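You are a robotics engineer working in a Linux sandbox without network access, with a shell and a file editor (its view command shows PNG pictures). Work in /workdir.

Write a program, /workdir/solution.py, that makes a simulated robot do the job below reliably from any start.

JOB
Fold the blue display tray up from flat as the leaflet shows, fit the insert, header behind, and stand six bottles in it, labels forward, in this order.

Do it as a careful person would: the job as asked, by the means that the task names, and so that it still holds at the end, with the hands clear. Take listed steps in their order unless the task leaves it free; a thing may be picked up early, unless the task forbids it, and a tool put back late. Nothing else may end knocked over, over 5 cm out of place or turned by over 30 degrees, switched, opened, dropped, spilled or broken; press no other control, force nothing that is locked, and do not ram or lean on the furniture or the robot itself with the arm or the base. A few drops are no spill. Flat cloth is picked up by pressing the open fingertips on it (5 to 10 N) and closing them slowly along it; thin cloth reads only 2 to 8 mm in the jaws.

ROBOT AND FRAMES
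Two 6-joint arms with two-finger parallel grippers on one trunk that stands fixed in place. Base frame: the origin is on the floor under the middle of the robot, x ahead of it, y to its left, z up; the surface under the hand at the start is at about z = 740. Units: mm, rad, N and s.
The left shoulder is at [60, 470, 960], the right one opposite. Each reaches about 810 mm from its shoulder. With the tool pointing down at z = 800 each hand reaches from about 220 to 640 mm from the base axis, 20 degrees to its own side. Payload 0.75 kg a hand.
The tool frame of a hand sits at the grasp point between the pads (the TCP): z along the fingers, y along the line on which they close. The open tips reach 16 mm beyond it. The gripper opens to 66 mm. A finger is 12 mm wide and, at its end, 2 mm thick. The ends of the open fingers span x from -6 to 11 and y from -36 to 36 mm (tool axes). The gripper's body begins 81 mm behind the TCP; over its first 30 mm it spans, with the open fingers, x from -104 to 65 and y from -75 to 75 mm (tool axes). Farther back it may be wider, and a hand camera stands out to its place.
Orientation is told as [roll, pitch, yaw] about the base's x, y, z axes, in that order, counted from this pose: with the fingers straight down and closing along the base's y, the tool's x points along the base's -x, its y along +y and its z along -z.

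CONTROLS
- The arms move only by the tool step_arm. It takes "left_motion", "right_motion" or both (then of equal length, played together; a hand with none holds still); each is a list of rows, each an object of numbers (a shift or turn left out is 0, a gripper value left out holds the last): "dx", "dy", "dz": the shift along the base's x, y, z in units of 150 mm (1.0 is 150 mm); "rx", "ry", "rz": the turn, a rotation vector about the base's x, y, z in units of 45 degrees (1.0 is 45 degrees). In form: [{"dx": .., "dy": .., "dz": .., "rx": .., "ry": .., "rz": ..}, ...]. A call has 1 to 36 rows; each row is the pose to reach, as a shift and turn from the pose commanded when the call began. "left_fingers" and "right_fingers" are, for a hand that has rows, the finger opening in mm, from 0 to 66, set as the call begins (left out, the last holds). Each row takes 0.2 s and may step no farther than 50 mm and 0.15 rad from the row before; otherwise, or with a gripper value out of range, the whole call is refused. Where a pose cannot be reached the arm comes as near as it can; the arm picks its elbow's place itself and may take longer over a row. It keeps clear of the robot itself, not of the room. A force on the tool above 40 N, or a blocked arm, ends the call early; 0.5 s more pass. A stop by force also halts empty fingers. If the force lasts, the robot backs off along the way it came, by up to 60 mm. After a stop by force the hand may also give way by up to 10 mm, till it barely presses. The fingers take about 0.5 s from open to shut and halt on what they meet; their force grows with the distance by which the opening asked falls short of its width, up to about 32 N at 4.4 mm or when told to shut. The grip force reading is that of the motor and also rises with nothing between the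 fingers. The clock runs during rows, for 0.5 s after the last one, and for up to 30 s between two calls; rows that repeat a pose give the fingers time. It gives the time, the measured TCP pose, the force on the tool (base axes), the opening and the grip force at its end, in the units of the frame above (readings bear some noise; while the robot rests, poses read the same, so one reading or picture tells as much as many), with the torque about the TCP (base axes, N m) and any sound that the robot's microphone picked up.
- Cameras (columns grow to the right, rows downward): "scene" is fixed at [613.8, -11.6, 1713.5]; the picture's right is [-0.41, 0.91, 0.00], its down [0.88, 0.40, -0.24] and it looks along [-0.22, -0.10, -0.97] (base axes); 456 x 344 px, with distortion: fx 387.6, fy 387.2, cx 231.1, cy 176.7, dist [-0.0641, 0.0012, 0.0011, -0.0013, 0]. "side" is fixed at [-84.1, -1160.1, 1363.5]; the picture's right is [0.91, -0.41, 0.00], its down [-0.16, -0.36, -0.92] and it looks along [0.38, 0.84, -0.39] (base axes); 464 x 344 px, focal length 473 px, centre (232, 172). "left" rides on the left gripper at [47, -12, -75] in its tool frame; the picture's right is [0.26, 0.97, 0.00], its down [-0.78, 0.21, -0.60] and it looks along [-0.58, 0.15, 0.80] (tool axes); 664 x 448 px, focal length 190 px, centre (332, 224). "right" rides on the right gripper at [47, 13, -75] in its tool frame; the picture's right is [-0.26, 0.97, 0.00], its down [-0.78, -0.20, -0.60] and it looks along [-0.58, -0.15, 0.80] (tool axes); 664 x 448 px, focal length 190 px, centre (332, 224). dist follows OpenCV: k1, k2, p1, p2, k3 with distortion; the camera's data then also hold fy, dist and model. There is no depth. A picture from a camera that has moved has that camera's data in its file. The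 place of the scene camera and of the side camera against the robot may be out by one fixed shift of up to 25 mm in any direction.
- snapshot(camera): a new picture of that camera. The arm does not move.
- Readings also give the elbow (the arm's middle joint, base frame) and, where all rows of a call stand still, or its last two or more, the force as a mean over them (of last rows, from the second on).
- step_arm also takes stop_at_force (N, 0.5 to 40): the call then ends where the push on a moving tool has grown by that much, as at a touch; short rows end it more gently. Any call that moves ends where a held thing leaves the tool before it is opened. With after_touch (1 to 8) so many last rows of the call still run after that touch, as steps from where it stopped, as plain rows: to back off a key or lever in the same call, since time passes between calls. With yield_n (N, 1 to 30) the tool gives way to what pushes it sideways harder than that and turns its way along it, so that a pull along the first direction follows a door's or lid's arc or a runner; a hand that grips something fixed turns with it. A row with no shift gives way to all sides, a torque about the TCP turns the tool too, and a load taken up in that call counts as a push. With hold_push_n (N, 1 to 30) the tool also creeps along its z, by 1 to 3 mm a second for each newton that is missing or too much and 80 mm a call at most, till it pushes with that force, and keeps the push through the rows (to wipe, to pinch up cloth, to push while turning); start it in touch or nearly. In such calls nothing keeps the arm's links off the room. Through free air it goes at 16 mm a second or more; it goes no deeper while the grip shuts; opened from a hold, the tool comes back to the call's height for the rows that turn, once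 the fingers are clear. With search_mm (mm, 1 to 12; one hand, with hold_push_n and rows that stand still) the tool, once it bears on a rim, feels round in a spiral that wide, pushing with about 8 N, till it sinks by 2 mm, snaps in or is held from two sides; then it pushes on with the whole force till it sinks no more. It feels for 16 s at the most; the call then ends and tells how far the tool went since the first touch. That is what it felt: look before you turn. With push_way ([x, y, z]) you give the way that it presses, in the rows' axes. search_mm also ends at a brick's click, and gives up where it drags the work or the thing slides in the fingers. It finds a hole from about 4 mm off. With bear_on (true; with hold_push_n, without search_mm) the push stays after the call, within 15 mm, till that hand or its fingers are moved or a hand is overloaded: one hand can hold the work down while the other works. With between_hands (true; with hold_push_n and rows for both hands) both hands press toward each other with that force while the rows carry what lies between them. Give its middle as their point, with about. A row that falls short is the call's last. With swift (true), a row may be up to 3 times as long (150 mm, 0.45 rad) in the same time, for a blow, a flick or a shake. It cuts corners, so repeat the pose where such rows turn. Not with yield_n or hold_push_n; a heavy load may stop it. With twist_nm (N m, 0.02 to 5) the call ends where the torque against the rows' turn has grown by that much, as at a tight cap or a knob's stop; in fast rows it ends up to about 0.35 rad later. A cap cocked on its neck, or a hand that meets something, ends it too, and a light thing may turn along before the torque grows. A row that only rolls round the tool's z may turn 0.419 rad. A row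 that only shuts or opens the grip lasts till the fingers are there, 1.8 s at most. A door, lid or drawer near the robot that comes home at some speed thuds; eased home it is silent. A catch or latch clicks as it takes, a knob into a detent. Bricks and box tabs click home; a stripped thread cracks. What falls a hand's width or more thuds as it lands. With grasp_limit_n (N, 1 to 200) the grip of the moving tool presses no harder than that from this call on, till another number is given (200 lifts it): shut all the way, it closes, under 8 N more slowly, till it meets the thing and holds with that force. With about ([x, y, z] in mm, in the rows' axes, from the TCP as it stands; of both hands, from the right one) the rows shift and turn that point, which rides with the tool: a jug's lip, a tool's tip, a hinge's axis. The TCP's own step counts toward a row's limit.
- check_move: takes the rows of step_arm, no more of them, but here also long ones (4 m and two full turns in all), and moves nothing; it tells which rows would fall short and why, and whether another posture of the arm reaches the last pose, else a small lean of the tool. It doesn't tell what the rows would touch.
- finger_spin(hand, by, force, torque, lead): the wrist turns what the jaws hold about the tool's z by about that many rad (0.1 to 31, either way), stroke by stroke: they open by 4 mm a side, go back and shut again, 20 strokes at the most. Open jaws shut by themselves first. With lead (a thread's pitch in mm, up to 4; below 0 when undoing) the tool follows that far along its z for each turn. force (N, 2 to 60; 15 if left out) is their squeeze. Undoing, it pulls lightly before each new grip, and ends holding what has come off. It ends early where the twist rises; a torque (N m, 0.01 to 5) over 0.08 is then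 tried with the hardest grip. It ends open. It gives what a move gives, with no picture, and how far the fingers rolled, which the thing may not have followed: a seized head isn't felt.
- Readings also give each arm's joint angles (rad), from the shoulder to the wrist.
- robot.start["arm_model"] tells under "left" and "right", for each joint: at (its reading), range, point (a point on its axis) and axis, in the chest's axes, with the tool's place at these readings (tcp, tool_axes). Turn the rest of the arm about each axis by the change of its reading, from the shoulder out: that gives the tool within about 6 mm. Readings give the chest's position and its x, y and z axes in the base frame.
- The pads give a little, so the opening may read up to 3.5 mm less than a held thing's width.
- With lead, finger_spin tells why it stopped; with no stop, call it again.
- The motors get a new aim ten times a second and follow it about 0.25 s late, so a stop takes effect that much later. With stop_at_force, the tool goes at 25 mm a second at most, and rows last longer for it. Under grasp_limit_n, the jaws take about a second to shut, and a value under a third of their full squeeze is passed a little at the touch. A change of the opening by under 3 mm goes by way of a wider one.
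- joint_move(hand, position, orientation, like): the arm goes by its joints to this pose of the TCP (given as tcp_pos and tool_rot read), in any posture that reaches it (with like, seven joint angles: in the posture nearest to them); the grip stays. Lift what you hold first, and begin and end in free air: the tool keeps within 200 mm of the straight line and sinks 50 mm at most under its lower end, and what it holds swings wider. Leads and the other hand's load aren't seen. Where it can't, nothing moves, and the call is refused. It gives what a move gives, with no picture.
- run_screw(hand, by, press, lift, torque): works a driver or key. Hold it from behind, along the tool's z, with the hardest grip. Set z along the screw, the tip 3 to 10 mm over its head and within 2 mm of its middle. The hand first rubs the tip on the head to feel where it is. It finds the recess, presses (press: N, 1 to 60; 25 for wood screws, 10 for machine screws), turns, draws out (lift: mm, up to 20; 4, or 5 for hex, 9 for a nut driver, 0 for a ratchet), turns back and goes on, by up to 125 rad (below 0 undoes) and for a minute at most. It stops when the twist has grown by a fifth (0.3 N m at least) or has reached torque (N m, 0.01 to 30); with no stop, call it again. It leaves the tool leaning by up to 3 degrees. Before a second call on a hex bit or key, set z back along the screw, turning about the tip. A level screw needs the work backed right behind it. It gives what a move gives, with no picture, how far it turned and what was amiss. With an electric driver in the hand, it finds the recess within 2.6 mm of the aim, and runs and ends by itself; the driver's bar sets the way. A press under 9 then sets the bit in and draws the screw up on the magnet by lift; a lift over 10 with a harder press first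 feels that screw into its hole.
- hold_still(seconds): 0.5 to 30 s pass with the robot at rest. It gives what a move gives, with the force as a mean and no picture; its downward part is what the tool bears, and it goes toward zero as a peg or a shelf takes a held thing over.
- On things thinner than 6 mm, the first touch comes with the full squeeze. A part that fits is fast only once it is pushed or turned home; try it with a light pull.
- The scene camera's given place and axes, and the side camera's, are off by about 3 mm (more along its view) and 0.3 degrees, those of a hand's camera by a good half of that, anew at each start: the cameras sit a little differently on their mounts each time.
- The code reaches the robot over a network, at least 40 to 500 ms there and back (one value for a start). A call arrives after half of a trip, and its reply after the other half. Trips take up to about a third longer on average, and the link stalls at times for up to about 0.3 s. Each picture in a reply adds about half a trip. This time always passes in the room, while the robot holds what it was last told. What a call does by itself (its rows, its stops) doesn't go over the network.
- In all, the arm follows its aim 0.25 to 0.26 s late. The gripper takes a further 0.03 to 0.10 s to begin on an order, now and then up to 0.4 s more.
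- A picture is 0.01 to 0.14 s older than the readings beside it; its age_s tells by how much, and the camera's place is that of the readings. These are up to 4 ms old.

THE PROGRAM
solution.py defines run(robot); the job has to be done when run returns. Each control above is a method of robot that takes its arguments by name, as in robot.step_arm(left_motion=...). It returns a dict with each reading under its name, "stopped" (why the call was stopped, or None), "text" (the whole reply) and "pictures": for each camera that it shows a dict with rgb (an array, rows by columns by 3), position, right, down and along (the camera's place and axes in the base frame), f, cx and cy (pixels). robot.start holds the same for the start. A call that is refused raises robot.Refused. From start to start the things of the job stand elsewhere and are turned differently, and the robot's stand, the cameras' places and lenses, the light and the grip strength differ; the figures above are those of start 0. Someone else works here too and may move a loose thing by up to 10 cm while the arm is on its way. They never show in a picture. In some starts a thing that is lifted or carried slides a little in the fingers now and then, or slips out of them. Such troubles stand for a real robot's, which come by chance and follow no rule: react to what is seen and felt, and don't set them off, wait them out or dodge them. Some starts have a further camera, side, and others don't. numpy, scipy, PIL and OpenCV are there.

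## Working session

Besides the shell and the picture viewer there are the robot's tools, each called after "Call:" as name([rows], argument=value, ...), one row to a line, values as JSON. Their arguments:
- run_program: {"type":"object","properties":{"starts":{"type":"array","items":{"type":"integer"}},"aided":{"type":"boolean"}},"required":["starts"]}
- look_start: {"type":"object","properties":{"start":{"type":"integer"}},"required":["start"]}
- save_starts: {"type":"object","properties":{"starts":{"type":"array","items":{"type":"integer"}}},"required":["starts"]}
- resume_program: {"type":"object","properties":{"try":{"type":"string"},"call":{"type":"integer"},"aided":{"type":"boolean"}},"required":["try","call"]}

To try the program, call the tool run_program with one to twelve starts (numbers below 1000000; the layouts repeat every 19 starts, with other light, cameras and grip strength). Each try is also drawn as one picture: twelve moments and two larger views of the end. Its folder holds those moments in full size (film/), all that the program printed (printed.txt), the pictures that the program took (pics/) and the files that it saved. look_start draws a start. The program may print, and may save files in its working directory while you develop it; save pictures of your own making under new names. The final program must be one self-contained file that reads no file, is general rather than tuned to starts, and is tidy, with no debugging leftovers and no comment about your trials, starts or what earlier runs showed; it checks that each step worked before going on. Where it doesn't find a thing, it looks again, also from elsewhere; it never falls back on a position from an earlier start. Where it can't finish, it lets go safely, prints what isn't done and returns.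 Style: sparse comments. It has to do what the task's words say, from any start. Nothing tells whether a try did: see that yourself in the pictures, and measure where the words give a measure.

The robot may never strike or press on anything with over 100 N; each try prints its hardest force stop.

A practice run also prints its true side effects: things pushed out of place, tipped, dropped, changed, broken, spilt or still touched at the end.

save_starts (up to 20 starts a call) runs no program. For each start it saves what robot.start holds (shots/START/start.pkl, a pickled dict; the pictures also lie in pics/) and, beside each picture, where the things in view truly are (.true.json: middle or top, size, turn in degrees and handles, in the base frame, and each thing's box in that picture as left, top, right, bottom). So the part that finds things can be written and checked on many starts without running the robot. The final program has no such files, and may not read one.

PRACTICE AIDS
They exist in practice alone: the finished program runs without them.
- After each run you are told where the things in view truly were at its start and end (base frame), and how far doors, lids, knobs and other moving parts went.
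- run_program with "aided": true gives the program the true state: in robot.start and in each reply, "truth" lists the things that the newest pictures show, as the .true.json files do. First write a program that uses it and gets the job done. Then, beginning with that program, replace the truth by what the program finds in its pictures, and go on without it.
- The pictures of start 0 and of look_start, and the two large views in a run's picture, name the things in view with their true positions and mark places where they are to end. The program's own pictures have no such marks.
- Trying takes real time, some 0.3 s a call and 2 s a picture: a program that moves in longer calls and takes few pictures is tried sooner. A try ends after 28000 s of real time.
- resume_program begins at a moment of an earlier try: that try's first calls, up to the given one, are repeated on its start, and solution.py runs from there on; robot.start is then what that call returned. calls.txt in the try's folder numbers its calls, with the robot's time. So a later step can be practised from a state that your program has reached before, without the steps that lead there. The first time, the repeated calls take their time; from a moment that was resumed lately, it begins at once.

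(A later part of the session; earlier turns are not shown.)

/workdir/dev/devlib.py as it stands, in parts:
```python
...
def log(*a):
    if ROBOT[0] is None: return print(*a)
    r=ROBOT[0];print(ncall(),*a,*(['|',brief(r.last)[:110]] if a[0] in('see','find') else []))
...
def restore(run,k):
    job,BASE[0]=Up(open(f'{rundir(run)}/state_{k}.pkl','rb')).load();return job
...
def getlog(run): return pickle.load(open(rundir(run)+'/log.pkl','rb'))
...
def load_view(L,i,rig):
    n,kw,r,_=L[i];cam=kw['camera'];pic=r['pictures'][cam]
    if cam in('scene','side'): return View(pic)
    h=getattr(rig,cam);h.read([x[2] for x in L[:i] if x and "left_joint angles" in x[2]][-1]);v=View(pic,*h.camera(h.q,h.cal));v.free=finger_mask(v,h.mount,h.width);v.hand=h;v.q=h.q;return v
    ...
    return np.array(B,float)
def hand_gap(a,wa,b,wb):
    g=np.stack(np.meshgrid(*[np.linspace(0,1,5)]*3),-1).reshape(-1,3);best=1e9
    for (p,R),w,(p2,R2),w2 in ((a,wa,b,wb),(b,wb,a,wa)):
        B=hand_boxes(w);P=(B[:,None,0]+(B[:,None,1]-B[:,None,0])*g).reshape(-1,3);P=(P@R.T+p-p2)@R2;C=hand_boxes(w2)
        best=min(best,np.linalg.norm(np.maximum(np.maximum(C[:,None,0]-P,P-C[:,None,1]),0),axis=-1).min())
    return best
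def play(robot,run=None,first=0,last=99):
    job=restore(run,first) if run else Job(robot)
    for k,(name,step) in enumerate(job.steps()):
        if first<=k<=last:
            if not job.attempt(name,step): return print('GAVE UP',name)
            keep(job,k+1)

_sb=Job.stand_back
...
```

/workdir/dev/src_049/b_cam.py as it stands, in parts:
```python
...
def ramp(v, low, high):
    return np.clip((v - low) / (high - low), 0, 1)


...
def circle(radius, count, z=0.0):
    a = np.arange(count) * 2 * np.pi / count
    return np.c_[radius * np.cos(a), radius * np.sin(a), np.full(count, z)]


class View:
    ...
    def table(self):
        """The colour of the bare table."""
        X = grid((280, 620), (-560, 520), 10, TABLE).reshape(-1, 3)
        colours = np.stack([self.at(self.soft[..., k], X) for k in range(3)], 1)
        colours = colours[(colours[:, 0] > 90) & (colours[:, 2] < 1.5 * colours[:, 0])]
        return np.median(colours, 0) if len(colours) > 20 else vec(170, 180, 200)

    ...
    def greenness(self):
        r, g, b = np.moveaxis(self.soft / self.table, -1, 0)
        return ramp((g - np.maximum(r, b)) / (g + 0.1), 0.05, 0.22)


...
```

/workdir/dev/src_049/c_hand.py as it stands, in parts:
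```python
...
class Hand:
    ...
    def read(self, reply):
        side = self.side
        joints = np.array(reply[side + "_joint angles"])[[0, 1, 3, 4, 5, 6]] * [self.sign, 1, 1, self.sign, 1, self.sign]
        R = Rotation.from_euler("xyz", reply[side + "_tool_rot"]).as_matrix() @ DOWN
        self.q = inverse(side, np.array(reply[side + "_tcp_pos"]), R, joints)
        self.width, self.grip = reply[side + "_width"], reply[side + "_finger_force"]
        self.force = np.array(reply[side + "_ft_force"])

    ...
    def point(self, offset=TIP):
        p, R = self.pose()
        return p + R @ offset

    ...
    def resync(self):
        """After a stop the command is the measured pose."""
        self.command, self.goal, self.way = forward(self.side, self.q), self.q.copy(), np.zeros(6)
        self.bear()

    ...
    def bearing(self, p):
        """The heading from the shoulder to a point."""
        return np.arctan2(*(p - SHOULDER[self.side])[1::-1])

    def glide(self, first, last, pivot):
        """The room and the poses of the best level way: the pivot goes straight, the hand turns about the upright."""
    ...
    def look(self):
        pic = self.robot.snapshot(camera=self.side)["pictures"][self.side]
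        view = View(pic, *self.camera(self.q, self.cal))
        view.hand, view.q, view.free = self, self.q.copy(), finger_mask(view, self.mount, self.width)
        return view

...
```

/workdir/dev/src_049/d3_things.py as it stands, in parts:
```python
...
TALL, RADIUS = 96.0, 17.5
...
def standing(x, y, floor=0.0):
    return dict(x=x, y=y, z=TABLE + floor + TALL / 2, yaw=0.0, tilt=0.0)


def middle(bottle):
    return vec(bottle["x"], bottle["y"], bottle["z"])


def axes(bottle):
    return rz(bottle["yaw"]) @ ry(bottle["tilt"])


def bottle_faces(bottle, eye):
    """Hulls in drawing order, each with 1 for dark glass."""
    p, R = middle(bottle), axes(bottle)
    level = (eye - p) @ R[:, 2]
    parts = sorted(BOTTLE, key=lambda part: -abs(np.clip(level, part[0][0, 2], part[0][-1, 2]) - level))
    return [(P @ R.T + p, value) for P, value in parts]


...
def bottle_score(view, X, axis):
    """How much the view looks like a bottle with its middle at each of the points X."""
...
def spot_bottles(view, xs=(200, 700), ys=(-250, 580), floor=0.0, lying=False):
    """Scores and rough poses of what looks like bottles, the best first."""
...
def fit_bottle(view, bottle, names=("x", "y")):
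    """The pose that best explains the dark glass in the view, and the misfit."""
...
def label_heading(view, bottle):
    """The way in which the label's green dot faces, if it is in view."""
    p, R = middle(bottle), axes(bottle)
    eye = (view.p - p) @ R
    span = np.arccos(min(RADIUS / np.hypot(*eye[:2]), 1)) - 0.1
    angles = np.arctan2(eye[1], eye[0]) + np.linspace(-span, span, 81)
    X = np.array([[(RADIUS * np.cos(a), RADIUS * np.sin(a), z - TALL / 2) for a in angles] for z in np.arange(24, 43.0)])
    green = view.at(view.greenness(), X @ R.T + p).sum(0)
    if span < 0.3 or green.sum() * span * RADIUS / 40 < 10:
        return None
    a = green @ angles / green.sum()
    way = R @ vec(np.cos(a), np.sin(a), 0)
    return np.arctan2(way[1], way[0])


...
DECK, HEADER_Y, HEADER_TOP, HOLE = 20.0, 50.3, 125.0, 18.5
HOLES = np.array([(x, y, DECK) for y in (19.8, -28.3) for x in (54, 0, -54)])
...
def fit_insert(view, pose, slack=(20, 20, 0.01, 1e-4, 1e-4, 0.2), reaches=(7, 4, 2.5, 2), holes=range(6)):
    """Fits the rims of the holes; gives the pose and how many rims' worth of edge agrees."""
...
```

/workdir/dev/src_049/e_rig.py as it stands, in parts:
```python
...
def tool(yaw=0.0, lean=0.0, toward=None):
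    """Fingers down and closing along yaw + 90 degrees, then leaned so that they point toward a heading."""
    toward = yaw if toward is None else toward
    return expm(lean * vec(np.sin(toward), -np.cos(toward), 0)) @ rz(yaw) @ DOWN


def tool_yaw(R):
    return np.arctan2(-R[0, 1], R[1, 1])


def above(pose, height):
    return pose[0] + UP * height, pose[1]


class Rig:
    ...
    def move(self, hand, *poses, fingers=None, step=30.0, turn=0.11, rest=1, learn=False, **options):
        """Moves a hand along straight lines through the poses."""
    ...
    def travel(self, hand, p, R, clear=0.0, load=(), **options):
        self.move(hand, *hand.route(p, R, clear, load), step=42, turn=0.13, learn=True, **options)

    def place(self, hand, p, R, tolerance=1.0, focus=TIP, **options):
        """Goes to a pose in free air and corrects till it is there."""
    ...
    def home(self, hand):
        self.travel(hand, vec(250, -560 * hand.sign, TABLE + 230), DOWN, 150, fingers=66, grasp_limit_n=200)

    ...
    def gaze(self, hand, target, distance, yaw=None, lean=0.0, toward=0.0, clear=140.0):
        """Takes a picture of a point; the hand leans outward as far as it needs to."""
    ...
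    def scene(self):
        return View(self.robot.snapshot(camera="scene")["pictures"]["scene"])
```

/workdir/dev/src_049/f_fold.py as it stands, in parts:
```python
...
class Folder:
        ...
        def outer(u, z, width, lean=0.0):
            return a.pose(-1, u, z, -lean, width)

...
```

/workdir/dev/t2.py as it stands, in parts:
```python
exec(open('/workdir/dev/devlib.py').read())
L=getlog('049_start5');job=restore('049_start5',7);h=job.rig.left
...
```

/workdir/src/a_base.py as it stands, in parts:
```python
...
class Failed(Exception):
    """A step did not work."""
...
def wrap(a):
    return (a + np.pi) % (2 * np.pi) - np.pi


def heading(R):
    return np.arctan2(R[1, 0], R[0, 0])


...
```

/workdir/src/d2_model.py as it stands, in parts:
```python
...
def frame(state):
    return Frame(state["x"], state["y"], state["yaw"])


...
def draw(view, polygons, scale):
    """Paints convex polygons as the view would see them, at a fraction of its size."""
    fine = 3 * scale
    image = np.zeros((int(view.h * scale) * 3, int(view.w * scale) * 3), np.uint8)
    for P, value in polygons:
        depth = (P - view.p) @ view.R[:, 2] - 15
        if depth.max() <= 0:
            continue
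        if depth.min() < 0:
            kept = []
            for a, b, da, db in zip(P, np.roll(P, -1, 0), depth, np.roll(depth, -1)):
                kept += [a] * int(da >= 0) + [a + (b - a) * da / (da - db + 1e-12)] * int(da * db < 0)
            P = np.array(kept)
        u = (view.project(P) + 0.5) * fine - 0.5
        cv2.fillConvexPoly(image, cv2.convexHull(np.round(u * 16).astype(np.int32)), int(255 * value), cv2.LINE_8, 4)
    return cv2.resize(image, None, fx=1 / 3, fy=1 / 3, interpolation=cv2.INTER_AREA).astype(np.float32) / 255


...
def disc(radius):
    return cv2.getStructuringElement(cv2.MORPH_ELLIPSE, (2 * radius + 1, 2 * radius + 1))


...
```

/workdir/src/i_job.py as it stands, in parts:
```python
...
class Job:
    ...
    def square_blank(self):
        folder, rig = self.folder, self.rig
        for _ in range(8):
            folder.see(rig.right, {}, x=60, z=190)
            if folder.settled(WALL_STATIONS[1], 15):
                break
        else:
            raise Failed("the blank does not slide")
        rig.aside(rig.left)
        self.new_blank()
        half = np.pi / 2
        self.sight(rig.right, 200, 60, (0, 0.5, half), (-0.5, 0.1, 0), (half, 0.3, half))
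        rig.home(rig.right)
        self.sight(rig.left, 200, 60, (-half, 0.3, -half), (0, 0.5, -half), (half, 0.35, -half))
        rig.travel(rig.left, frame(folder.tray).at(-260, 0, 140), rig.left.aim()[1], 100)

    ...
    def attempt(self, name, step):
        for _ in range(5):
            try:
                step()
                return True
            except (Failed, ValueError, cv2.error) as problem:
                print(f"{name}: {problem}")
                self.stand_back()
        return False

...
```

View /workdir/pics/sheet.png

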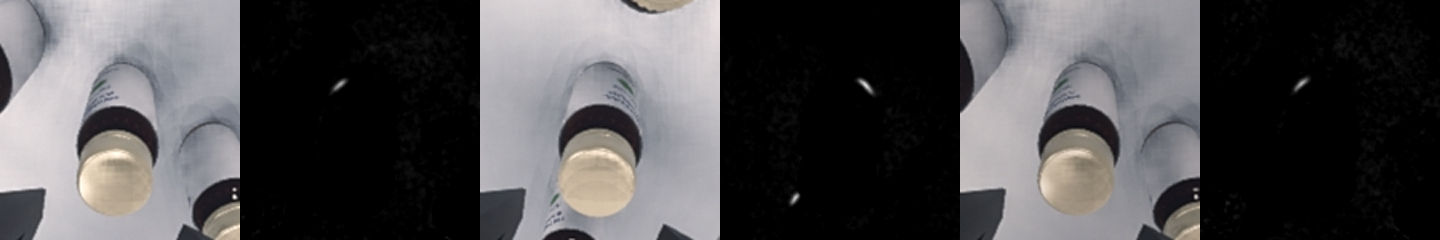

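```bash
cd /workdir; cp -r src dev/src_050; python3 - <<'E'
import re
p='src/d3_things.py';s=open(p).read()
s=s.replace('''    green = view.at(view.greenness(), X @ R.T + p).sum(0)
    if span''','''    r, g, b = np.moveaxis(view.soft / view.table, -1, 0)
    green = view.at(ramp((g - np.maximum(r, (r + b) / 2)) / (g + 0.1), 0.04, 0.12), X @ R.T + p).sum(0)
    if span''')
open(p,'w').write(s)
E
cat > src/g_bottles.py <<'E'


# ---------------------------------------------------------------- handling bottles

ROW = [vec(x, y, TABLE + TALL / 2) for y, first in ((325, 315), (380, 345)) for x in range(first, 620, 60)]
PARKED = 298
CAP_GRIP = vec(4, 0, 7.5)
SPINE = np.outer([-30, 0, 30], UP)


def apart(a, b):
    return np.linalg.norm((a - b)[:2])


def off_line(p, a, b):
    p, a, b = p[:2], a[:2], b[:2]
    return np.linalg.norm(p - a - (b - a) * np.clip((p - a) @ (b - a) / ((b - a) @ (b - a) + 1e-9), 0, 1))


def hand_gap(pose, width, points):
    """How far the hand stays from these points."""
    P, w = (points - pose[0]) @ pose[1], width / 2
    P[:, 1] = abs(P[:, 1])
    boxes = np.array([((-8, w, -10), (14, w + 10, 16)), ((-27, w, -77), (28, w + 24, -20)), ((-24, 0, -100), (24, 77, -77)),
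                      ((25, 0, -93), (66, 26, -72)), ((-120, 0, -142), (-40, 26, -97)), ((-42, 0, -260), (42, 42, -100))])
    return np.linalg.norm(np.maximum(boxes[:, None, 0] - P, P - boxes[:, None, 1]).clip(0), axis=-1).min(initial=99)


class Grip:
    """How a bottle sits in the hand: the tool's lean when it is upright, and its middle in the tool's frame."""

    def __init__(self, lean, offset=None):
        self.lean = lean
        self.offset = CAP_GRIP - tool(0, lean)[2] * 41 if offset is None else offset
        self.foot = self.offset - tool(0, lean)[2] * TALL / 2

    def pose(self, p, yaw, tilted=np.eye(3)):
        R = tilted @ tool(yaw, self.lean)
        return p - R @ self.offset, R


class Bottles:
    def __init__(self, rig):
        self.rig, self.hand = rig, rig.left
        self.loose, self.fallen, self.grip = [], [], None
        self.empty, self.insert = [0, 3, 1, 4, 2, 5], None

    def confirmed(self, view, near=None, reach=130):
        limits = {} if near is None else dict(xs=(near[0] - reach, near[0] + reach), ys=(near[1] - reach, near[1] + reach))
        fits = [fit_bottle(view, bottle) for _, bottle in spot_bottles(view, **limits)[:9]]
        return [middle(bottle) for bottle, misfit in fits if misfit < (0.14 if near is None else 0.17)]

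    def in_tray(self, p):
        return self.insert is not None and np.all(abs((p - self.insert[0]) @ self.insert[1])[:2] < (95, 62))

    def filled(self):
        return [self.insert[0] + self.insert[1] @ vec(*HOLES[k, :2], TALL / 2) for k in range(6) if k not in self.empty]

    def gap(self, pose, width, *left_out):
        """The room between the hand and the things around it."""
        points = [p + SPINE for p in self.loose + self.filled() if not any(p is other for other in left_out)]
        points += [middle(bottle) + SPINE @ axes(bottle).T for bottle in self.fallen]
        if self.insert:
            rim = [(x, y, 32) for x in range(-78, 79, 26) for y in (-46, 46)] + [(x, y, 32) for x in (-78, 78) for y in (-16, 16)]
            header = [(x, HEADER_Y, z) for x in range(-60, 61, 30) for z in (70, 110)]
            points.append(np.array(rim + header) @ self.insert[1].T + self.insert[0])
        return hand_gap(pose, width, np.reshape(np.vstack(points) if points else [], (-1, 3))) - RADIUS

    def lying(self, view, **limits):
        """The fallen bottles that the view shows."""
        view = copy.copy(view)
        upright = draw(view, [(P, 1) for p in self.loose + self.filled() for P, _ in bottle_faces(standing(*p[:2]), view.p)], 1)
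        view.free = view.free * (cv2.dilate(upright, disc(3)) < 0.1)
        fits = [fit_bottle(view, bottle, ("x", "y", "yaw")) for _, bottle in spot_bottles(view, lying=True, **limits)[:5]]
        log("lying", [(middle(b), round(np.degrees(b["yaw"])), round(m, 2)) for b, m in fits])
        return [bottle for bottle, misfit in sorted(fits, key=lambda fit: fit[1]) if misfit < 0.14]

    def search(self):
        """Looks from place after place till every bottle that is not in the tray has been found."""
        self.rig.home(self.hand)
        spots = [middle(bottle)[:2] for _, bottle in spot_bottles(self.rig.scene())[:6] if not self.in_tray(middle(bottle))]
        self.loose, self.fallen, count = [], [], len(self.empty)
        for x, y in [np.median(spots or [(450, 200)], 0), (330, 200), (540, 200), (340, 350), (560, 350), (330, 0), (560, 30), (450, 480)]:
            view = self.rig.gaze(self.hand, vec(x, y, TABLE + 60), 300, 0.0)
            for p in self.confirmed(view):
                if all(apart(p, other) > 28 for other in self.loose) and not self.in_tray(p):
                    self.loose.append(p)
            if len(self.loose) < count:
                for bottle in self.lying(view):
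                    if all(apart(middle(bottle), middle(other)) > 28 for other in self.fallen):
                        self.fallen.append(bottle)
            log("survey", len(self.loose), len(self.fallen))
            if len(self.loose) + len(self.fallen) >= count:
                return

    def survey(self):
        """Finds the loose bottles and stands fallen ones up."""
        for _ in range(4):
            if len(self.loose) >= len(self.empty):
                return
            self.search()
            if self.fallen:
                self.stand_up(self.fallen.pop(0))
        raise Failed(f"only {len(self.loose)} of {len(self.empty)} bottles were found")

    def vantage(self, k, grip, yaw):
        return grip.pose(self.loose[k] + rz(yaw) @ vec(-22, 0, 32), yaw)

    def hover(self, k, grip, yaw):
        """Looks at a bottle from just over its cap, renews its place and gives the way its label faces."""
        self.rig.travel(self.hand, *self.vantage(k, grip, yaw), 106, fingers=66, grasp_limit_n=200, rest=2)
        view = self.hand.look()
        found = [p for p in self.confirmed(view, self.loose[k], 30) if apart(p, self.loose[k]) < 22]
        if not found:
            raise Failed("a bottle is not where it was")
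        log("hover", found[0] - self.loose[k])
        self.loose[k] = found[0]
        return label_heading(view, standing(*found[0][:2]))

    def grasp(self, grip, pose):
        rig, hand = self.rig, self.hand
        rig.move(hand, above(pose, 28), above(pose, 22), fingers=46)
        rig.move(hand, above(pose, 10), learn=True, rest=0)
        rig.place(hand, *pose)
        rig.move(hand, pose, fingers=0, rest=3)
        log("picked", hand.width, hand.grip)
        if not 23 < hand.width < 30:
            raise Failed("the grip missed a bottle's cap")
        self.grip = grip

    def pick(self, k, grip, yaw):
        self.grasp(grip, grip.pose(self.loose[k], yaw))
        self.loose.pop(k)

    def check_grip(self):
        """Finds in a picture how the bottle sits in the hand."""
        view, (p, R) = self.hand.look(), self.hand.pose()
        axis = R @ tool(0, self.grip.lean)[2]
        yaw = tool_yaw(R)
        start = dict(zip("xyz", p + R @ self.grip.offset), yaw=yaw, tilt=np.arctan2(axis @ rz(yaw)[:, 0], axis[2]))
        bottle, misfit = fit_bottle(view, start, ("x", "y", "z"))
        tilted, less = fit_bottle(view, start, ("x", "y", "z", "tilt"))
        log("tilt", "%.3f %.3f %.3f" % (misfit, less, tilted["tilt"] - start["tilt"]))
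        if less < 0.7 * misfit and abs(tilted["tilt"] - start["tilt"]) > 0.04:
            bottle, misfit = tilted, less
        grip = Grip(self.grip.lean + bottle["tilt"] - start["tilt"], (middle(bottle) - p) @ R)
        log("grip", "%.3f %.3f" % (misfit, grip.lean - self.grip.lean), grip.offset - self.grip.offset, grip.foot - self.grip.foot)
        if misfit > 0.3 or self.hand.width < 20:
            raise Failed("the bottle is not in the hand")
        self.grip = grip
        return view, bottle

    def carry(self, goal, yaws, height):
        """Takes the bottle, with its foot at that height, to over the goal; gives the yaw chosen."""
        hand, grip = self.hand, self.grip
        p, R = hand.aim()
        level = TABLE + TALL / 2 + height
        first = grip.pose(vec(*(p + R @ grip.offset)[:2], level), tool_yaw(R))
        ways = [(hand.glide(first, grip.pose(vec(*goal[:2], level), yaw), grip.offset), yaw) for yaw in yaws]
        (_, poses), yaw = max(ways, key=lambda way: min(way[0][0], 0.2))
        self.rig.move(hand, *poses, step=24, learn=True)
        return yaw

    def bring(self, goal, yaws):
        """Carries the bottle low over the table where a way is free, else over the others."""
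        here, step = self.hand.point(self.grip.offset), vec(0, -60, 0)
        ways = [here, goal], [here, goal + step, goal], [here, here + step, goal + step, goal]
        low = [way for way in ways if abs(self.grip.lean) < 0.6 and not any(map(self.blocked, way, way[1:]))]
        return [self.carry(p, yaws, 13 if low else 110) for p in (low or ways)[0][1:]][-1]

    def blocked(self, a, b):
        return any(off_line(p, a, b) < 47 for p in self.loose) or any(map(self.in_tray, np.linspace(a, b, 12) - (0, 25, 0)))

    def release(self, pose):
        self.rig.move(self.hand, pose, fingers=38, rest=2)
        self.grip = None
        self.rig.move(self.hand, above(pose, 36), rest=2)

    def set_down(self, near=None):
        """Stands the bottle in the hand on a free place of the row."""
        hand, grip, options = self.hand, self.grip, []
        near = hand.point(grip.offset) if near is None else near
        for slot in ROW:
            if all(apart(slot, p) > 56 for p in self.loose) and all(apart(slot, middle(b)) > 80 for b in self.fallen):
                poses = {yaw: grip.pose(slot, yaw) for yaw in (tool_yaw(hand.aim()[1]), -1.2, -0.6, 0.0, -1.8, 1.2, 1.8, 2.4)}
                yaws = [yaw for yaw, pose in poses.items() if hand.room(pose, above(pose, 110)) > 0.03 and self.gap(pose, 38) > 6]
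                options += [(apart(slot, near) + 1000 * (slot[1] > ROW[0][1]), slot, yaws)] * bool(yaws)
        if not options:
            raise Failed("there is no free place for a bottle")
        _, slot, yaws = min(options, key=lambda option: option[0])
        yaw = self.bring(slot, yaws)
        self.check_grip()
        pose = self.grip.pose(slot, yaw)
        self.rig.move(hand, above(pose, 6), learn=True)
        self.rig.move(hand, above(pose, -4), step=5)
        log("down", hand.lag())
        self.release(above(pose, hand.lag() - 4.5))
        self.loose.append(slot)
        self.hover(-1, Grip(0.2), hand.bearing(slot))

    def easy_grip(self, k):
        """The most upright grip that the arm can take and that keeps the hand off the neighbours."""
        hand, p, options = self.hand, self.loose[k], []
        for lean, turn in itertools.product(np.arange(0.15, 1.06, 0.1), (0, -0.4, 0.4, -0.8, 0.8, -1.3, 1.3)):
            grip, yaw = Grip(lean), hand.bearing(p) + turn
            pose = grip.pose(p, yaw)
            score = 5 * min(hand.room(pose, above(pose, 45)), 0.1) + min(self.gap(pose, 46, p), 10) / 15 - 0.5 * lean - 0.02 * abs(turn)
            options.append((score, grip, yaw))
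        return max(options, key=lambda option: option[0])[1:]

    def park(self, k, near=None):
        grip, yaw = self.easy_grip(k)
        self.hover(k, grip, yaw)
        self.pick(k, grip, yaw)
        self.set_down(near)

    def clear_away(self):
        """Moves the bottles out of the room that the folding needs."""
        self.survey()
        while any(p[1] < PARKED for p in self.loose):
            self.park(max((k for k, p in enumerate(self.loose) if p[1] < PARKED), key=lambda k: self.loose[k][1]))

    def stand_up(self, bottle):
        """Takes a fallen bottle by its cap, turns it upright in the air and parks it."""
        rig, hand = self.rig, self.hand

        def look_again(view):
            x, y, _ = middle(bottle)
            found = self.lying(view, xs=(x - 45, x + 45), ys=(y - 45, y + 45))
            if not found:
                raise Failed("a fallen bottle is not where it was")
            return found[0]

        bottle, options = look_again(rig.gaze(hand, middle(bottle), 230, clear=110)), []
        for lean, flip in itertools.product(np.arange(0.7, 1.6, 0.1), (0, np.pi)):
            grip = Grip(-lean if flip else lean)
            pose = p, R = grip.pose(middle(bottle), flip, axes(bottle))
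            if (p[2] + HULL[2:] @ R[2]).min() > TABLE + 15 and (lean < 1.15 or not flip):
                gap = min(self.gap(above(pose, up), 46) for up in (0, 40))
                options.append((10 * min(hand.room(pose, above(pose, 130)), 0.05) + min(gap, 8) / 20 - 0.2 * lean, grip, flip))
        _, grip, flip = max(options, key=lambda option: option[0])
        log("stand up", middle(bottle), grip.lean, _)
        rig.travel(hand, *above(grip.pose(middle(bottle), flip, axes(bottle)), 110), 110, fingers=46)
        rig.move(hand, above(grip.pose(middle(bottle), flip, axes(bottle)), 40), learn=True, rest=2)
        bottle = look_again(hand.look())
        pose = grip.pose(middle(bottle), flip, axes(bottle))
        self.grasp(grip, pose)
        upright = [grip.pose(vec(430, 250, TABLE + TALL / 2 + 115), yaw) for yaw in np.arange(-3.0, 3.1, 0.3)]
        rig.move(hand, above(pose, 30), step=10, rest=0)
        rig.travel(hand, *max(upright, key=lambda pose: hand.room(pose)), 110, [grip.foot + circle(RADIUS, 6)])
        self.check_grip()
        self.set_down()

    def pick_by_label(self, k):
        """Picks a bottle up with its label toward the hand's camera, if it can; gives how far it is turned from that."""
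        hand, grip = self.hand, Grip(0.2)

        def room(yaw):
            return min(hand.room(grip.pose(self.loose[k], yaw), self.vantage(k, grip, yaw)), 0.06)

        yaws = hand.bearing(self.loose[k]) + vec(0, 1.25, 2.5, -1.25, -2.5, -1.9, -0.6, 0.6, 1.9)
        label = next(filter(None, (self.hover(k, grip, yaw) for yaw in yaws if room(yaw) > 0.02)), None)
        if label is None:
            return None
        yaw = min(label + np.pi + vec(0, 0.1, -0.1, 0.2, -0.2, 0.3, -0.3), key=lambda yaw: abs(yaw - label - np.pi) - 20 * room(yaw))
        if room(yaw) < 0.02:
            return None
        label = self.hover(k, grip, yaw) or label
        self.pick(k, grip, yaw)
        return wrap(yaw - label - np.pi)

    def door(self, y):
        """A place just left of the tray."""
        return self.insert[0] + self.insert[1] @ vec(-150, y, 0)

    def stand_in(self):
        """Stands the nearest bottle in the next hole, its label away from the header."""
        rig, hand, hole = self.rig, self.hand, HOLES[self.empty[0]]
        for _ in range(4):
            k = min(range(len(self.loose)), key=lambda k: apart(self.loose[k], self.insert[0]))
            off = self.pick_by_label(k)
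            if off is not None:
                break
            self.park(k, ROW[0])
        else:
            raise Failed("a bottle's label was not found")

        def seat(back=0, shift=0):
            p, R = self.insert
            return p + R @ vec(hole[0] - back, hole[1] + shift, TALL / 2), heading(R) + np.pi / 2 + off

        p, yaw = seat(40)
        self.bring(self.door(hole[1]), [yaw])
        self.carry(p, [yaw], 60)
        for shift in (0, 2.5, -2.5):
            view, bottle = self.check_grip()
            seen, rims = fit_insert(view, self.insert, (6, 6, 0.01, 1e-4, 1e-4, 0.02), holes=self.empty)
            label = label_heading(view, bottle)
            log("hole", self.empty[0], seen[0] - self.insert[0], "%.1f" % rims, label and "%.0f" % np.degrees(wrap(label - heading(seen[1]) + np.pi / 2)))
            if rims < 0.55:
                raise Failed("the insert is not where it was")
            self.insert = seen
            if label is not None:
                off = wrap(tool_yaw(hand.pose()[1]) - label - np.pi)
            pose = self.grip.pose(*seat(0, shift))
            rig.move(hand, above(pose, 58), above(pose, DECK + 12), learn=True)
            rig.place(hand, *above(pose, DECK + 4), 0.5, self.grip.foot)
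            rig.move(hand, above(pose, DECK - 12), step=6)
            log("entered", "%.1f" % hand.lag(), (hand.point(self.grip.foot) - seat()[0])[:2])
            if hand.lag() < 7:
                rig.move(hand, above(pose, -3), step=8)
                log("seated", "%.1f" % hand.lag())
                self.release(above(pose, hand.lag() - 3.5))
                if not self.stands(hand.look(), seat()[0]):
                    raise Failed("a bottle does not stand in its hole")
                self.empty.pop(0)
                return
            rig.move(hand, above(pose, 58), above(self.grip.pose(*seat(40)), 58), learn=True)
        raise Failed("a bottle does not go into its hole")

    def stands(self, view, p):
        bottle, misfit = fit_bottle(view, standing(*p[:2], CARD))
        log("stands", middle(bottle) - p, "%.2f" % misfit)
        return misfit < 0.45 and apart(middle(bottle), p) < 7

    def put_back(self):
        """Stands a bottle that is still in the hand on the table."""
        hand = self.hand
        if self.grip and hand.width > 20:
            if self.insert and apart(hand.point(self.grip.offset), self.insert[0]) < 140:
                self.carry(self.door(-10), [tool_yaw(hand.aim()[1])], 60)
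            self.set_down()
E
grep -n "FAIL\|left the\|## step" runs/050_start2/out.txt | head
```

```text
13:## step 1 call 17 cpu 6
17:   !! 28 stopped in row 8 (left hand): the held thing left the tool; the commanded pose i []
18:moving the bottles aside: stopped in row 8 (left hand): the held thing left the tool; the commanded pose is now the measured one
19:   FAIL at 28 [('clear_bottles', 1812), ('clear_away', 1564), ('set_down', 1529), ('carry', 1514), ('move', 924)]
27:   FAIL at 48 [('clear_bottles', 1812), ('clear_away', 1562), ('hover', 1474)]
37:   FAIL at 70 [('clear_bottles', 1812), ('clear_away', 1558), ('survey', 1465)]
40:   FAIL at 78 [('clear_bottles', 1812), ('clear_away', 1562), ('hover', 1474)]
48:   FAIL at 98 [('clear_bottles', 1812), ('clear_away', 1562), ('hover', 1474)]
```

```bash
cd /workdir; python3 - <<'E'
p='src/g_bottles.py';s=open(p).read()
a=s.index('    def search(self):');b=s.index('    def survey(self):')
s=s[:a]+'''    def search(self):
        """Looks from place after place till every bottle that is not in the tray has been found."""
        self.rig.home(self.hand)
        spots = [middle(bottle)[:2] for _, bottle in spot_bottles(self.rig.scene())[:6] if not self.in_tray(middle(bottle))]
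        places = [np.median(spots or [(450, 200)], 0), (330, 200), (540, 200), (340, 350), (560, 350), (330, 0), (560, 30), (450, 480)]
        self.loose, self.fallen, been = [], [], []
        while places and len(self.loose) + len(self.fallen) < len(self.empty):
            been.append(vec(*places.pop(0), TABLE + 40))
            view = self.rig.gaze(self.hand, been[-1], 310, 0.0)
            for p in self.confirmed(view):
                if all(apart(p, other) > 28 for other in self.loose) and not self.in_tray(p):
                    self.loose.append(p)
            for bottle in self.lying(view) if len(self.loose) < len(self.empty) else []:
                p = middle(bottle)
                if all(apart(p, other) > 50 for other in been):
                    places.insert(0, p[:2])
                elif apart(p, been[-1]) <= 50 and all(apart(p, middle(other)) > 28 for other in self.fallen):
                    self.fallen.append(bottle)
            log("survey", len(self.loose), len(self.fallen))

'''+s[b:]
s=s.replace('''        return any(off_line(p, a, b) < 47 for p in self.loose) or any(map(self.in_tray, np.linspace(a, b, 12) - (0, 25, 0)))''',
'''        return (any(off_line(p, a, b) < 47 for p in self.loose) or any(off_line(middle(p), a, b) < 75 for p in self.fallen)
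                or any(map(self.in_tray, np.linspace(a, b, 12) - (0, 25, 0))))''')
open(p,'w').write(s)
p='src/i_job.py';s=open(p).read()
s=s.replace('for _ in range(5):\n            try','for _ in range(8):\n            try')
open(p,'w').write(s)
p='dev/devlib.py';s=open(p).read()
s=s.replace('''def play(robot,run=None,first=0,last=99):
    job=restore(run,first) if run else Job(robot)
''','''def play(robot,run=None,first=0,last=99,at=None,prep=None):
    job=restore(run,first) if run else Job(robot)
    if run:
        for k,v in vars(Bottles(job.rig)).items(): vars(job.bottles).setdefault(k,v)
    if at:
        BASE[0]=at
        for h in job.rig.hands: h.read(robot.start);h.resync()
        if prep: exec(prep)
        _sb(job)
''')
open(p,'w').write(s)
E
cat > /tmp/t.py <<'E'
exec(open('/workdir/dev/devlib.py').read())
run='050_start2';L=getlog(run);job=restore(run,1);rig=job.rig;B=Bottles(rig)
for i,e in enumerate(L):
    if e and e[0]=='snapshot' and e[1]['camera']=='left' and 28<i<72:
        v=load_view(L,i,rig);t=time.time();B.loose=B.confirmed(v);print(i,len(B.loose),v.p,end=' ');r=B.lying(v);print('   ',len(r),'%.1fs'%(time.time()-t))
print([ (t['centre'],t['yaw'],t.get('tilt')) for t in L[70][2]['truth'] if 'bottle' in t['name']])
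E
python3 /tmp/t.py 2>&1 | sed 's/array//g; s/np.float32//g' | cut -c1-260
```

```text
36 5 [ 327.1   36.3 1096.2] lying [(([430.8, 171.1, 757.5]), 31, (0.14)), (([367.6, 133. , 757.5]), 28, (0.52)), (([402.3, 114.3, 757.5]), 96, (0.55)), (([409.6, 164.8, 757.5]), 227, (0.19))]
    1 3.1s
38 3 [ 293.4  202.  1098.8] lying [(([426.7, 171.4, 757.5]), 31, (0.1)), (([365.1, 135.4, 757.5]), 31, (0.41)), (([ 662.3, -121.9,  757.5]), 18, (0.58)), (([650.9, -97.6, 757.5]), 347, (1.05)), (([476.2, 182.5, 757.5]), 180, (0.32))]
    1 2.9s
40 1 [ 482.8  210.4 1094.6] lying [(([428.2, 172.9, 757.5]), 31, (0.05)), (([427. , 174.8, 757.5]), 387, (0.05)), (([444.3, 160.7, 757.5]), 67, (0.28)), (([ 709.7, -119.6,  757.5]), 243, (0.38)), (([ 681.7, -160.9,  757.5]), 91, (0.33))]
    2 2.9s
42 0 [ 303.8  421.  1097.5] lying [(([423.1, 174.8, 757.5]), 30, (0.09)), (([516.6, -28.2, 757.5]), 251, (1.69)), (([365.7, 138.8, 757.5]), 33, (0.52)), (([469.2, 200.6, 757.5]), 209, (0.12)), (([415.9, 200. , 757.5]), 346, (0.7))]
    2 3.0s
44 0 [ 528.1  419.4 1097.8] lying []
    0 2.9s
46 5 [ 291.1   -0.3 1100. ] lying [(([372. , 121.5, 757.5]), 46, (0.39)), (([387.9, 116.4, 757.5]), 82, (0.62))]
    0 2.8s
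48 5 [340.8 164.1 932.8] lying [(([368.2, 136.5, 757.5]), 30, (0.55)), (([428.9, 171.7, 757.5]), 30, (0.09)), (([478.6, 181.1, 757.5]), 180, (0.44)), (([391.3, 122.7, 757.5]), 81, (0.58)), (([471.7, 207.5, 757.5]), 223, (0.51))]
    1 2.8s
56 5 [ 325.4   35.4 1093.4] lying [(([365.9, 134.4, 757.5]), 28, (0.53)), (([430.1, 170.5, 757.5]), 29, (0.13)), (([387.5, 120.6, 757.5]), 89, (0.6)), (([412.7, 161.2, 757.5]), 209, (0.09)), (([366.5, 158.5, 757.5]), 341, (0.52))]
    2 2.8s
58 2 [ 296.6  200.9 1102.5] lying [(([426.5, 172.4, 757.5]), 31, (0.09)), (([366.2, 135.5, 757.5]), 33, (0.41)), (([307.1, -29.6, 757.5]), 248, (0.66)), (([ 667.8, -105.4,  757.5]), 345, (0.8)), (([475.5, 183.2, 757.5]), 179, (0.3))]
    1 3.1s
60 1 [ 483.3  210.2 1092.7] lying [(([427.6, 173.8, 757.5]), 29, (0.05)), (([427.7, 199.7, 757.5]), 344, (0.4)), (([440.6, 163.5, 757.5]), 59, (0.2)), (([ 708. , -117.6,  757.5]), 239, (0.39)), (([ 683. , -158.6,  757.5]), 96, (0.31))]
    1 3.1s
62 1 [ 302.4  420.6 1098.4] lying [(([423.4, 173.8, 757.5]), 30, (0.1)), (([368. , 138.2, 757.5]), 41, (0.52)), (([446.5, 167.8, 757.5]), 80, (0.38)), (([468.5, 199.7, 757.5]), 210, (0.11)), (([414.9, 197.8, 757.5]), 340, (0.69))]
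    2 3.2s
64 0 [ 525.8  421.2 1094.8] lying []
    0 3.2s
66 5 [ 294.2   -1.6 1098.9] lying [(([364.8, 131.4, 757.5]), 32, (0.59)), (([372.2, 115.7, 757.5]), 76, (0.74))]
    0 3.2s
68 2 [ 457.4   94.3 1075.7] lying [(([429.4, 173.2, 757.5]), 31, (0.08)), (([439.4, 162.9, 757.5]), 61, (0.25)), (([432.1, 195.5, 757.5]), 338, (0.4)), (([481.5, 192.3, 757.5]), 189, (0.31))]
    1 3.0s
70 2 [ 410.4  298.9 1097.8] lying [(([426.6, 173.7, 757.5]), 30, (0.08)), (([420.9, 191.7, 757.5]), 345, (0.53)), (([367.6, 140.4, 757.5]), 29, (0.39)), (([445.9, 164.7, 757.5]), 80, (0.46)), (([472.7, 201. , 757.5]), 210, (0.26))]
    1 3.4s
[([293.0, -35.0, 788.0], -30.0, 0), ([276.0, 55.0, 788.0], -134.0, 0), ([383.0, 18.0, 788.0], -87.0, 0), ([433.0, 173.0, 758.0], -60.0, 90), ([479.0, 1.0, 788.0], -113.0, 0), ([587.0, 28.0, 788.0], -153.0, 0)]
```

```bash
cd /workdir; python3 - <<'E'
p='src/g_bottles.py';s=open(p).read()
a=s.index('    def lying(self');b=s.index('    def search(self):')
s=s[:a]+'''    def lying(self, view, **limits):
        """The fallen bottle that the view shows best, if any."""
        view = copy.copy(view)
        upright = draw(view, [(P, 1) for p in self.loose + self.filled() for P, _ in bottle_faces(standing(*p[:2]), view.p)], 1)
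        view.free = view.free * (cv2.dilate(upright, disc(3)) < 0.1)
        fits = [fit_bottle(view, bottle, ("x", "y", "yaw")) for _, bottle in spot_bottles(view, lying=True, **limits)[:5]]
        fits = [(bottle_score(view, middle(bottle), axes(bottle)[:, 2]) - 3 * misfit, bottle) for bottle, misfit in fits if misfit < 0.17]
        log("lying", [(middle(b), round(np.degrees(b["yaw"])), round(float(m), 2)) for m, b in fits])
        return max(fits, key=lambda fit: fit[0], default=(0, None))[1]

'''+s[b:]
s=s.replace('''            for bottle in self.lying(view) if len(self.loose) < len(self.empty) else []:
                p = middle(bottle)''','''            bottle = len(self.loose) < len(self.empty) and self.lying(view)
            if bottle:
                p = middle(bottle)''')
s=s.replace('''            return found[0]

        bottle, options''','''            return found

        bottle, options''')
open(p,'w').write(s)
E
sed -i 's/len(r)/bool(r)/' /tmp/t.py; python3 /tmp/t.py 2>&1 | sed 's/array//g; s/np.float32//g' | cut -c1-260 | grep lying;  ./sol "'050_start2',1,1,28"
```

```text
36 5 [ 327.1   36.3 1096.2] lying [(([430.8, 171.1, 757.5]), 31, -0.03)]
38 3 [ 293.4  202.  1098.8] lying [(([426.7, 171.4, 757.5]), 31, 0.23)]
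40 1 [ 482.8  210.4 1094.6] lying [(([428.2, 172.9, 757.5]), 31, 0.57), (([427. , 174.8, 757.5]), 387, 0.67)]
42 0 [ 303.8  421.  1097.5] lying [(([423.1, 174.8, 757.5]), 30, 0.38), (([469.2, 200.6, 757.5]), 209, -0.15)]
44 0 [ 528.1  419.4 1097.8] lying []
46 5 [ 291.1   -0.3 1100. ] lying []
48 5 [340.8 164.1 932.8] lying [(([428.9, 171.7, 757.5]), 30, 0.1)]
56 5 [ 325.4   35.4 1093.4] lying [(([430.1, 170.5, 757.5]), 29, -0.14), (([412.7, 161.2, 757.5]), 209, -0.18)]
58 2 [ 296.6  200.9 1102.5] lying [(([426.5, 172.4, 757.5]), 31, 0.23)]
60 1 [ 483.3  210.2 1092.7] lying [(([427.6, 173.8, 757.5]), 29, 0.62)]
62 1 [ 302.4  420.6 1098.4] lying [(([423.4, 173.8, 757.5]), 30, 0.41), (([468.5, 199.7, 757.5]), 210, -0.12)]
64 0 [ 525.8  421.2 1094.8] lying []
66 5 [ 294.2   -1.6 1098.9] lying []
68 2 [ 457.4   94.3 1075.7] lying [(([429.4, 173.2, 757.5]), 31, 0.43)]
70 2 [ 410.4  298.9 1097.8] lying [(([426.6, 173.7, 757.5]), 30, 0.5)]
```

Call:
resume_program(try="050_start2", call=28, aided=true)

```text
start 2: the program ran to its end; ended at 95 s after 12 calls; force stops 0; side effects: none; picture: runs/051_start2/film.png
truly, at the start (base frame, mm): blue display tray middle [374.0, -244.0, 741.0], turned -88.0 degrees; white display insert middle [387.0, -652.0, 802.0], turned 35.0 degrees; syrup bottle middle [293.0, -35.0, 788.0], turned -30.0 degrees; syrup bottle middle [276.0, 55.0, 788.0], turned -134.0 degrees; syrup bottle middle [383.0, 18.0, 788.0], turned -87.0 degrees; syrup bottle middle [382.0, 131.0, 788.0], turned -2.0 degrees; syrup bottle middle [479.0, 1.0, 788.0], turned -113.0 degrees; syrup bottle middle [587.0, 28.0, 788.0], turned -153.0 degrees; blue display tray right outer wall middle [378.0, -359.0, 741.0], turned to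 0.0 degrees (shut 90.0, open 0.0); blue display tray right wall top middle [379.0, -385.0, 741.0], turned to -0.0 degrees (shut 90.0, open 0.0); blue display tray right back ear middle [459.0, -355.0, 741.0], turned to 0.0 degrees (shut 90.0, open 0.0); blue display tray right inner wall middle [380.0, -410.0, 741.0], turned to -0.0 degrees (shut 90.0, open 0.0); blue display tray right front ear middle [298.0, -361.0, 741.0], turned to 0.0 degrees (shut 90.0, open 0.0); blue display tray back wall middle [456.0, -241.0, 741.0], turned to -0.0 degrees (shut 90.0, open 0.0); blue display tray front wall middle [292.0, -247.0, 741.0], turned to -0.0 degrees (shut 90.0, open 0.0); blue display tray left outer wall middle [370.0, -130.0, 741.0], turned to 0.0 degrees (shut 90.0, open 0.0)
truly, at the end (base frame, mm): blue display tray middle [374.0, -244.0, 741.0], turned -88.0 degrees; white display insert middle [387.0, -652.0, 802.0], turned 35.0 degrees; syrup bottle middle [293.0, -35.0, 788.0], turned -30.0 degrees; syrup bottle middle [276.0, 55.0, 788.0], turned -134.0 degrees; syrup bottle middle [383.0, 18.0, 788.0], turned -87.0 degrees; syrup bottle middle [433.0, 173.0, 758.0], turned -60.0 degrees; syrup bottle middle [479.0, 1.0, 788.0], turned -113.0 degrees; syrup bottle middle [587.0, 28.0, 788.0], turned -153.0 degrees; blue display tray right inner wall middle [380.0, -410.0, 741.0], turned to -0.0 degrees (shut 90.0, open 0.0); blue display tray right front ear middle [298.0, -361.0, 741.0], turned to 0.0 degrees (shut 90.0, open 0.0); blue display tray left inner wall middle [368.0, -79.0, 741.0], turned to -0.0 degrees (shut 90.0, open 0.0); blue display tray right wall top middle [379.0, -385.0, 741.0], turned to -0.0 degrees (shut 90.0, open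 0.0); blue display tray right outer wall middle [378.0, -359.0, 741.0], turned to 0.0 degrees (shut 90.0, open 0.0); blue display tray left wall top middle [369.0, -104.0, 741.0], turned to -0.0 degrees (shut 90.0, open 0.0); blue display tray left back ear middle [450.0, -128.0, 741.0], turned to 0.0 degrees (shut 90.0, open 0.0); blue display tray left outer wall middle [370.0, -130.0, 741.0], turned to 0.0 degrees (shut 90.0, open 0.0)
truly, parts that move: blue display tray right outer wall turns from 90 (shut) to 0 (open) degrees: 0 at the start, 0 to 0 on the way, 0 at the end; blue display tray right wall top turns from 90 (shut) to 0 (open) degrees: -0 at the start, -0 to -0 on the way, -0 at the end; blue display tray right back ear turns from 90 (shut) to 0 (open) degrees: 0 at the start, 0 to 0 on the way, 0 at the end; blue display tray right inner wall turns from 90 (shut) to 0 (open) degrees: -0 at the start, -0 to -0 on the way, -0 at the end; blue display tray right front ear turns from 90 (shut) to 0 (open) degrees: 0 at the start, 0 to 0 on the way, 0 at the end; blue display tray back wall turns from 90 (shut) to 0 (open) degrees: -0 at the start, -0 to -0 on the way, -0 at the end; blue display tray front wall turns from 90 (shut) to 0 (open) degrees: -0 at the start, -0 to -0 on the way, -0 at the end; blue display tray left outer wall turns from 90 (shut) to 0 (open) degrees: 0 at the start, 0 to 0 on the way, 0 at the end
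```

```bash
cd /workdir; ./o | sed 's/array//g'
```

```text
== /workdir/runs/051_start2
36 lying [(([413.2, 161.3, 757.5]), 211, -0.15), (([432.1, 170. , 757.5]), 32, -0.21)]
36 survey 5 0
38 lying [(([428.5, 171.8, 757.5]), 30, 0.08)]
38 survey 5 1
40 lying [(([428.9, 172.6, 757.5]), 30, 0.31), (([428.5, 172.5, 757.5]), 29, 0.47)]
Traceback (most recent call last):
  File "<string>", line 42, in dev_run
  File "solution.py", line 2, in <lambda>
  File "<string>", line 92, in play
  File "<string>", line 2035, in attempt
  File "<string>", line 1945, in clear_bottles
  File "<string>", line 1659, in clear_away
  File "<string>", line 1542, in survey
  File "<string>", line 1679, in stand_up
  File "<string>", line 1679, in <genexpr>
  File "<string>", line 1502, in gap
TypeError: hand_gap() missing 1 required positional argument: 'wb'
```

```bash
cd /workdir; sed -i 's/def hand_gap(a,wa/def hands_gap(a,wa/' dev/devlib.py
```

```text
(no output)
```

Call:
resume_program(try="050_start2", call=28, aided=true)

```text
start 2: the program ran to its end; ended at 305 s after 139 calls; force stops 0; side effects: none; picture: runs/052_start2/film.png
truly, at the start (base frame, mm): blue display tray middle [374.0, -244.0, 741.0], turned -88.0 degrees; white display insert middle [387.0, -652.0, 802.0], turned 35.0 degrees; syrup bottle middle [293.0, -35.0, 788.0], turned -30.0 degrees; syrup bottle middle [276.0, 55.0, 788.0], turned -134.0 degrees; syrup bottle middle [383.0, 18.0, 788.0], turned -87.0 degrees; syrup bottle middle [382.0, 131.0, 788.0], turned -2.0 degrees; syrup bottle middle [479.0, 1.0, 788.0], turned -113.0 degrees; syrup bottle middle [587.0, 28.0, 788.0], turned -153.0 degrees; blue display tray right outer wall middle [378.0, -359.0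, 741.0], turned to 0.0 degrees (shut 90.0, open 0.0); blue display tray right wall top middle [379.0, -385.0, 741.0], turned to -0.0 degrees (shut 90.0, open 0.0); blue display tray right back ear middle [459.0, -355.0, 741.0], turned to 0.0 degrees (shut 90.0, open 0.0); blue display tray right inner wall middle [380.0, -410.0, 741.0], turned to -0.0 degrees (shut 90.0, open 0.0); blue display tray right front ear middle [298.0, -361.0, 741.0], turned to 0.0 degrees (shut 90.0, open 0.0); blue display tray back wall middle [456.0, -241.0, 741.0], turned to -0.0 degrees (shut 90.0, open 0.0); blue display tray front wall middle [292.0, -247.0, 741.0], turned to -0.0 degrees (shut 90.0, open 0.0); blue display tray left outer wall middle [370.0, -130.0, 741.0], turned to 0.0 degrees (shut 90.0, open 0.0)
truly, at the end (base frame, mm): blue display tray middle [374.0, -244.0, 741.0], turned -88.0 degrees; white display insert middle [387.0, -652.0, 802.0], turned 35.0 degrees; syrup bottle middle [618.0, 325.0, 788.0], turned -30.0 degrees; syrup bottle middle [319.0, 324.0, 788.0], turned -133.0 degrees; syrup bottle middle [379.0, 325.0, 788.0], turned -87.0 degrees; syrup bottle middle [439.0, 326.0, 788.0], turned -47.0 degrees; syrup bottle middle [498.0, 324.0, 788.0], turned -113.0 degrees; syrup bottle middle [559.0, 325.0, 788.0], turned -152.0 degrees; blue display tray right inner wall middle [380.0, -410.0, 741.0], turned to -0.0 degrees (shut 90.0, open 0.0); blue display tray right front ear middle [298.0, -361.0, 741.0], turned to 0.0 degrees (shut 90.0, open 0.0); blue display tray right wall top middle [379.0, -385.0, 741.0], turned to -0.0 degrees (shut 90.0, open 0.0); blue display tray right outer wall middle [378.0, -359.0, 741.0], turned to 0.0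 degrees (shut 90.0, open 0.0); blue display tray right back ear middle [459.0, -355.0, 741.0], turned to 0.0 degrees (shut 90.0, open 0.0); blue display tray front wall middle [292.0, -247.0, 741.0], turned to -0.0 degrees (shut 90.0, open 0.0); grey closure tray middle [405.0, 840.0, 746.0], turned -90.0 degrees; blue display tray back wall middle [456.0, -241.0, 741.0], turned to -0.0 degrees (shut 90.0, open 0.0)
truly, parts that move: blue display tray right outer wall turns from 90 (shut) to 0 (open) degrees: 0 at the start, 0 to 0 on the way, 0 at the end; blue display tray right wall top turns from 90 (shut) to 0 (open) degrees: -0 at the start, -0 to -0 on the way, -0 at the end; blue display tray right back ear turns from 90 (shut) to 0 (open) degrees: 0 at the start, 0 to 0 on the way, 0 at the end; blue display tray right inner wall turns from 90 (shut) to 0 (open) degrees: -0 at the start, -0 to -0 on the way, -0 at the end; blue display tray right front ear turns from 90 (shut) to 0 (open) degrees: 0 at the start, 0 to 0 on the way, 0 at the end; blue display tray back wall turns from 90 (shut) to 0 (open) degrees: -0 at the start, -0 to -0 on the way, -0 at the end; blue display tray front wall turns from 90 (shut) to 0 (open) degrees: -0 at the start, -0 to -0 on the way, -0 at the end; blue display tray left outer wall turns from 90 (shut) to 0 (open) degrees: 0 at the start, 0 to 0 on the way, 0 at the end
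```

```bash
cd /workdir; ./o | sed 's/array//g'
```

```text
== /workdir/runs/052_start2
36 lying [(([430.5, 170.5, 757.5]), 29, -0.11), (([413.3, 161.4, 757.5]), 211, -0.14)]
36 survey 5 0
38 lying [(([427.7, 172.7, 757.5]), 30, 0.25)]
38 survey 5 1
40 lying [(([429.3, 172.3, 757.5]), 30, 0.37), (([429.2, 172.2, 757.5]), 30, 0.43)]
40 stand up [429.2 172.2 757.5] -0.7999999999999999 0.74
43 lying [(([431.4, 171.9, 757.5]), 31, 0.36)]
51 picked 27.3 30.3
   !! 53 stopped in row 7 (left hand): the held thing left the tool; the commanded pose i []
moving the bottles aside: stopped in row 7 (left hand): the held thing left the tool; the commanded pose is now the measured one
   FAIL at 53 [('clear_bottles', 1945), ('clear_away', 1659), ('survey', 1542), ('stand_up', 1690), ('travel', 933), ('move', 925)]
61 lying [(([418.8, 172.4, 757.5]), 201, -0.12)]
61 survey 5 0
63 lying [(([434.1, 182. , 757.5]), 24, 0.18)]
63 survey 5 1
65 lying [(([434.3, 182.5, 757.5]), 24, 0.35)]
65 stand up [434.3 182.5 757.5] 0.8999999999999999 0.72
68 lying [(([435.3, 181.3, 757.5]), 24, 0.68)]
72 picked 26.8 29.5
75 tilt 0.186 0.190 0.039
75 grip 0.186 0.000 [0.7 0.1 0.6] [0.7 0.1 0.6]
77 tilt 0.180 0.179 0.033
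77 grip 0.180 0.000 [-0.1  0.1  0.1] [-0.1  0.1  0.1]
79 down 1.160147899144377
83 hover [-0.6  1.2  0. ]
85 hover [-0.  -1.3  0. ]
93 picked 27.1 30.6
95 tilt 0.116 0.115 0.017
95 grip 0.116 0.000 [-1.   0.3  0. ] [-1.   0.3  0. ]
97 down 1.4136400650475878
101 hover [-0.5 -0.4  0. ]
103 hover [0.2 4.1 0. ]
111 picked 27.6 30.0
113 tilt 0.062 0.058 0.028
113 grip 0.062 0.000 [4.4 0.6 5.7] [4.4 0.6 5.7]
115 down 1.2926777049690106
119 hover [-0.7  0.2  0. ]
121 hover [0.2 0.1 0. ]
129 picked 27.1 30.5
131 tilt 0.095 0.096 0.025
131 grip 0.095 0.000 [1.  0.3 3.2] [1.  0.3 3.2]
133 down 1.941298632254746
137 hover [-0.8 -0.4  0. ]
139 hover [0.5 1.4 0. ]
143 picked 27.1 29.5
145 tilt 0.117 0.119 0.009
145 grip 0.117 0.000 [-1.2  0.2 -1.3] [-1.2  0.2 -1.3]
147 down 2.7528801886829655
151 hover [-1.6 -1.   0. ]
153 hover [ 1.8 -1.4  0. ]
157 picked 27.0 29.3
160 tilt 0.233 0.237 0.008
160 grip 0.233 0.000 [ 0.4  0.2 -1.8] [ 0.4  0.2 -1.8]
162 down 2.583852439924442
166 hover [-1.4 -0.5  0. ]
## step 2 call 167 cpu 20
```

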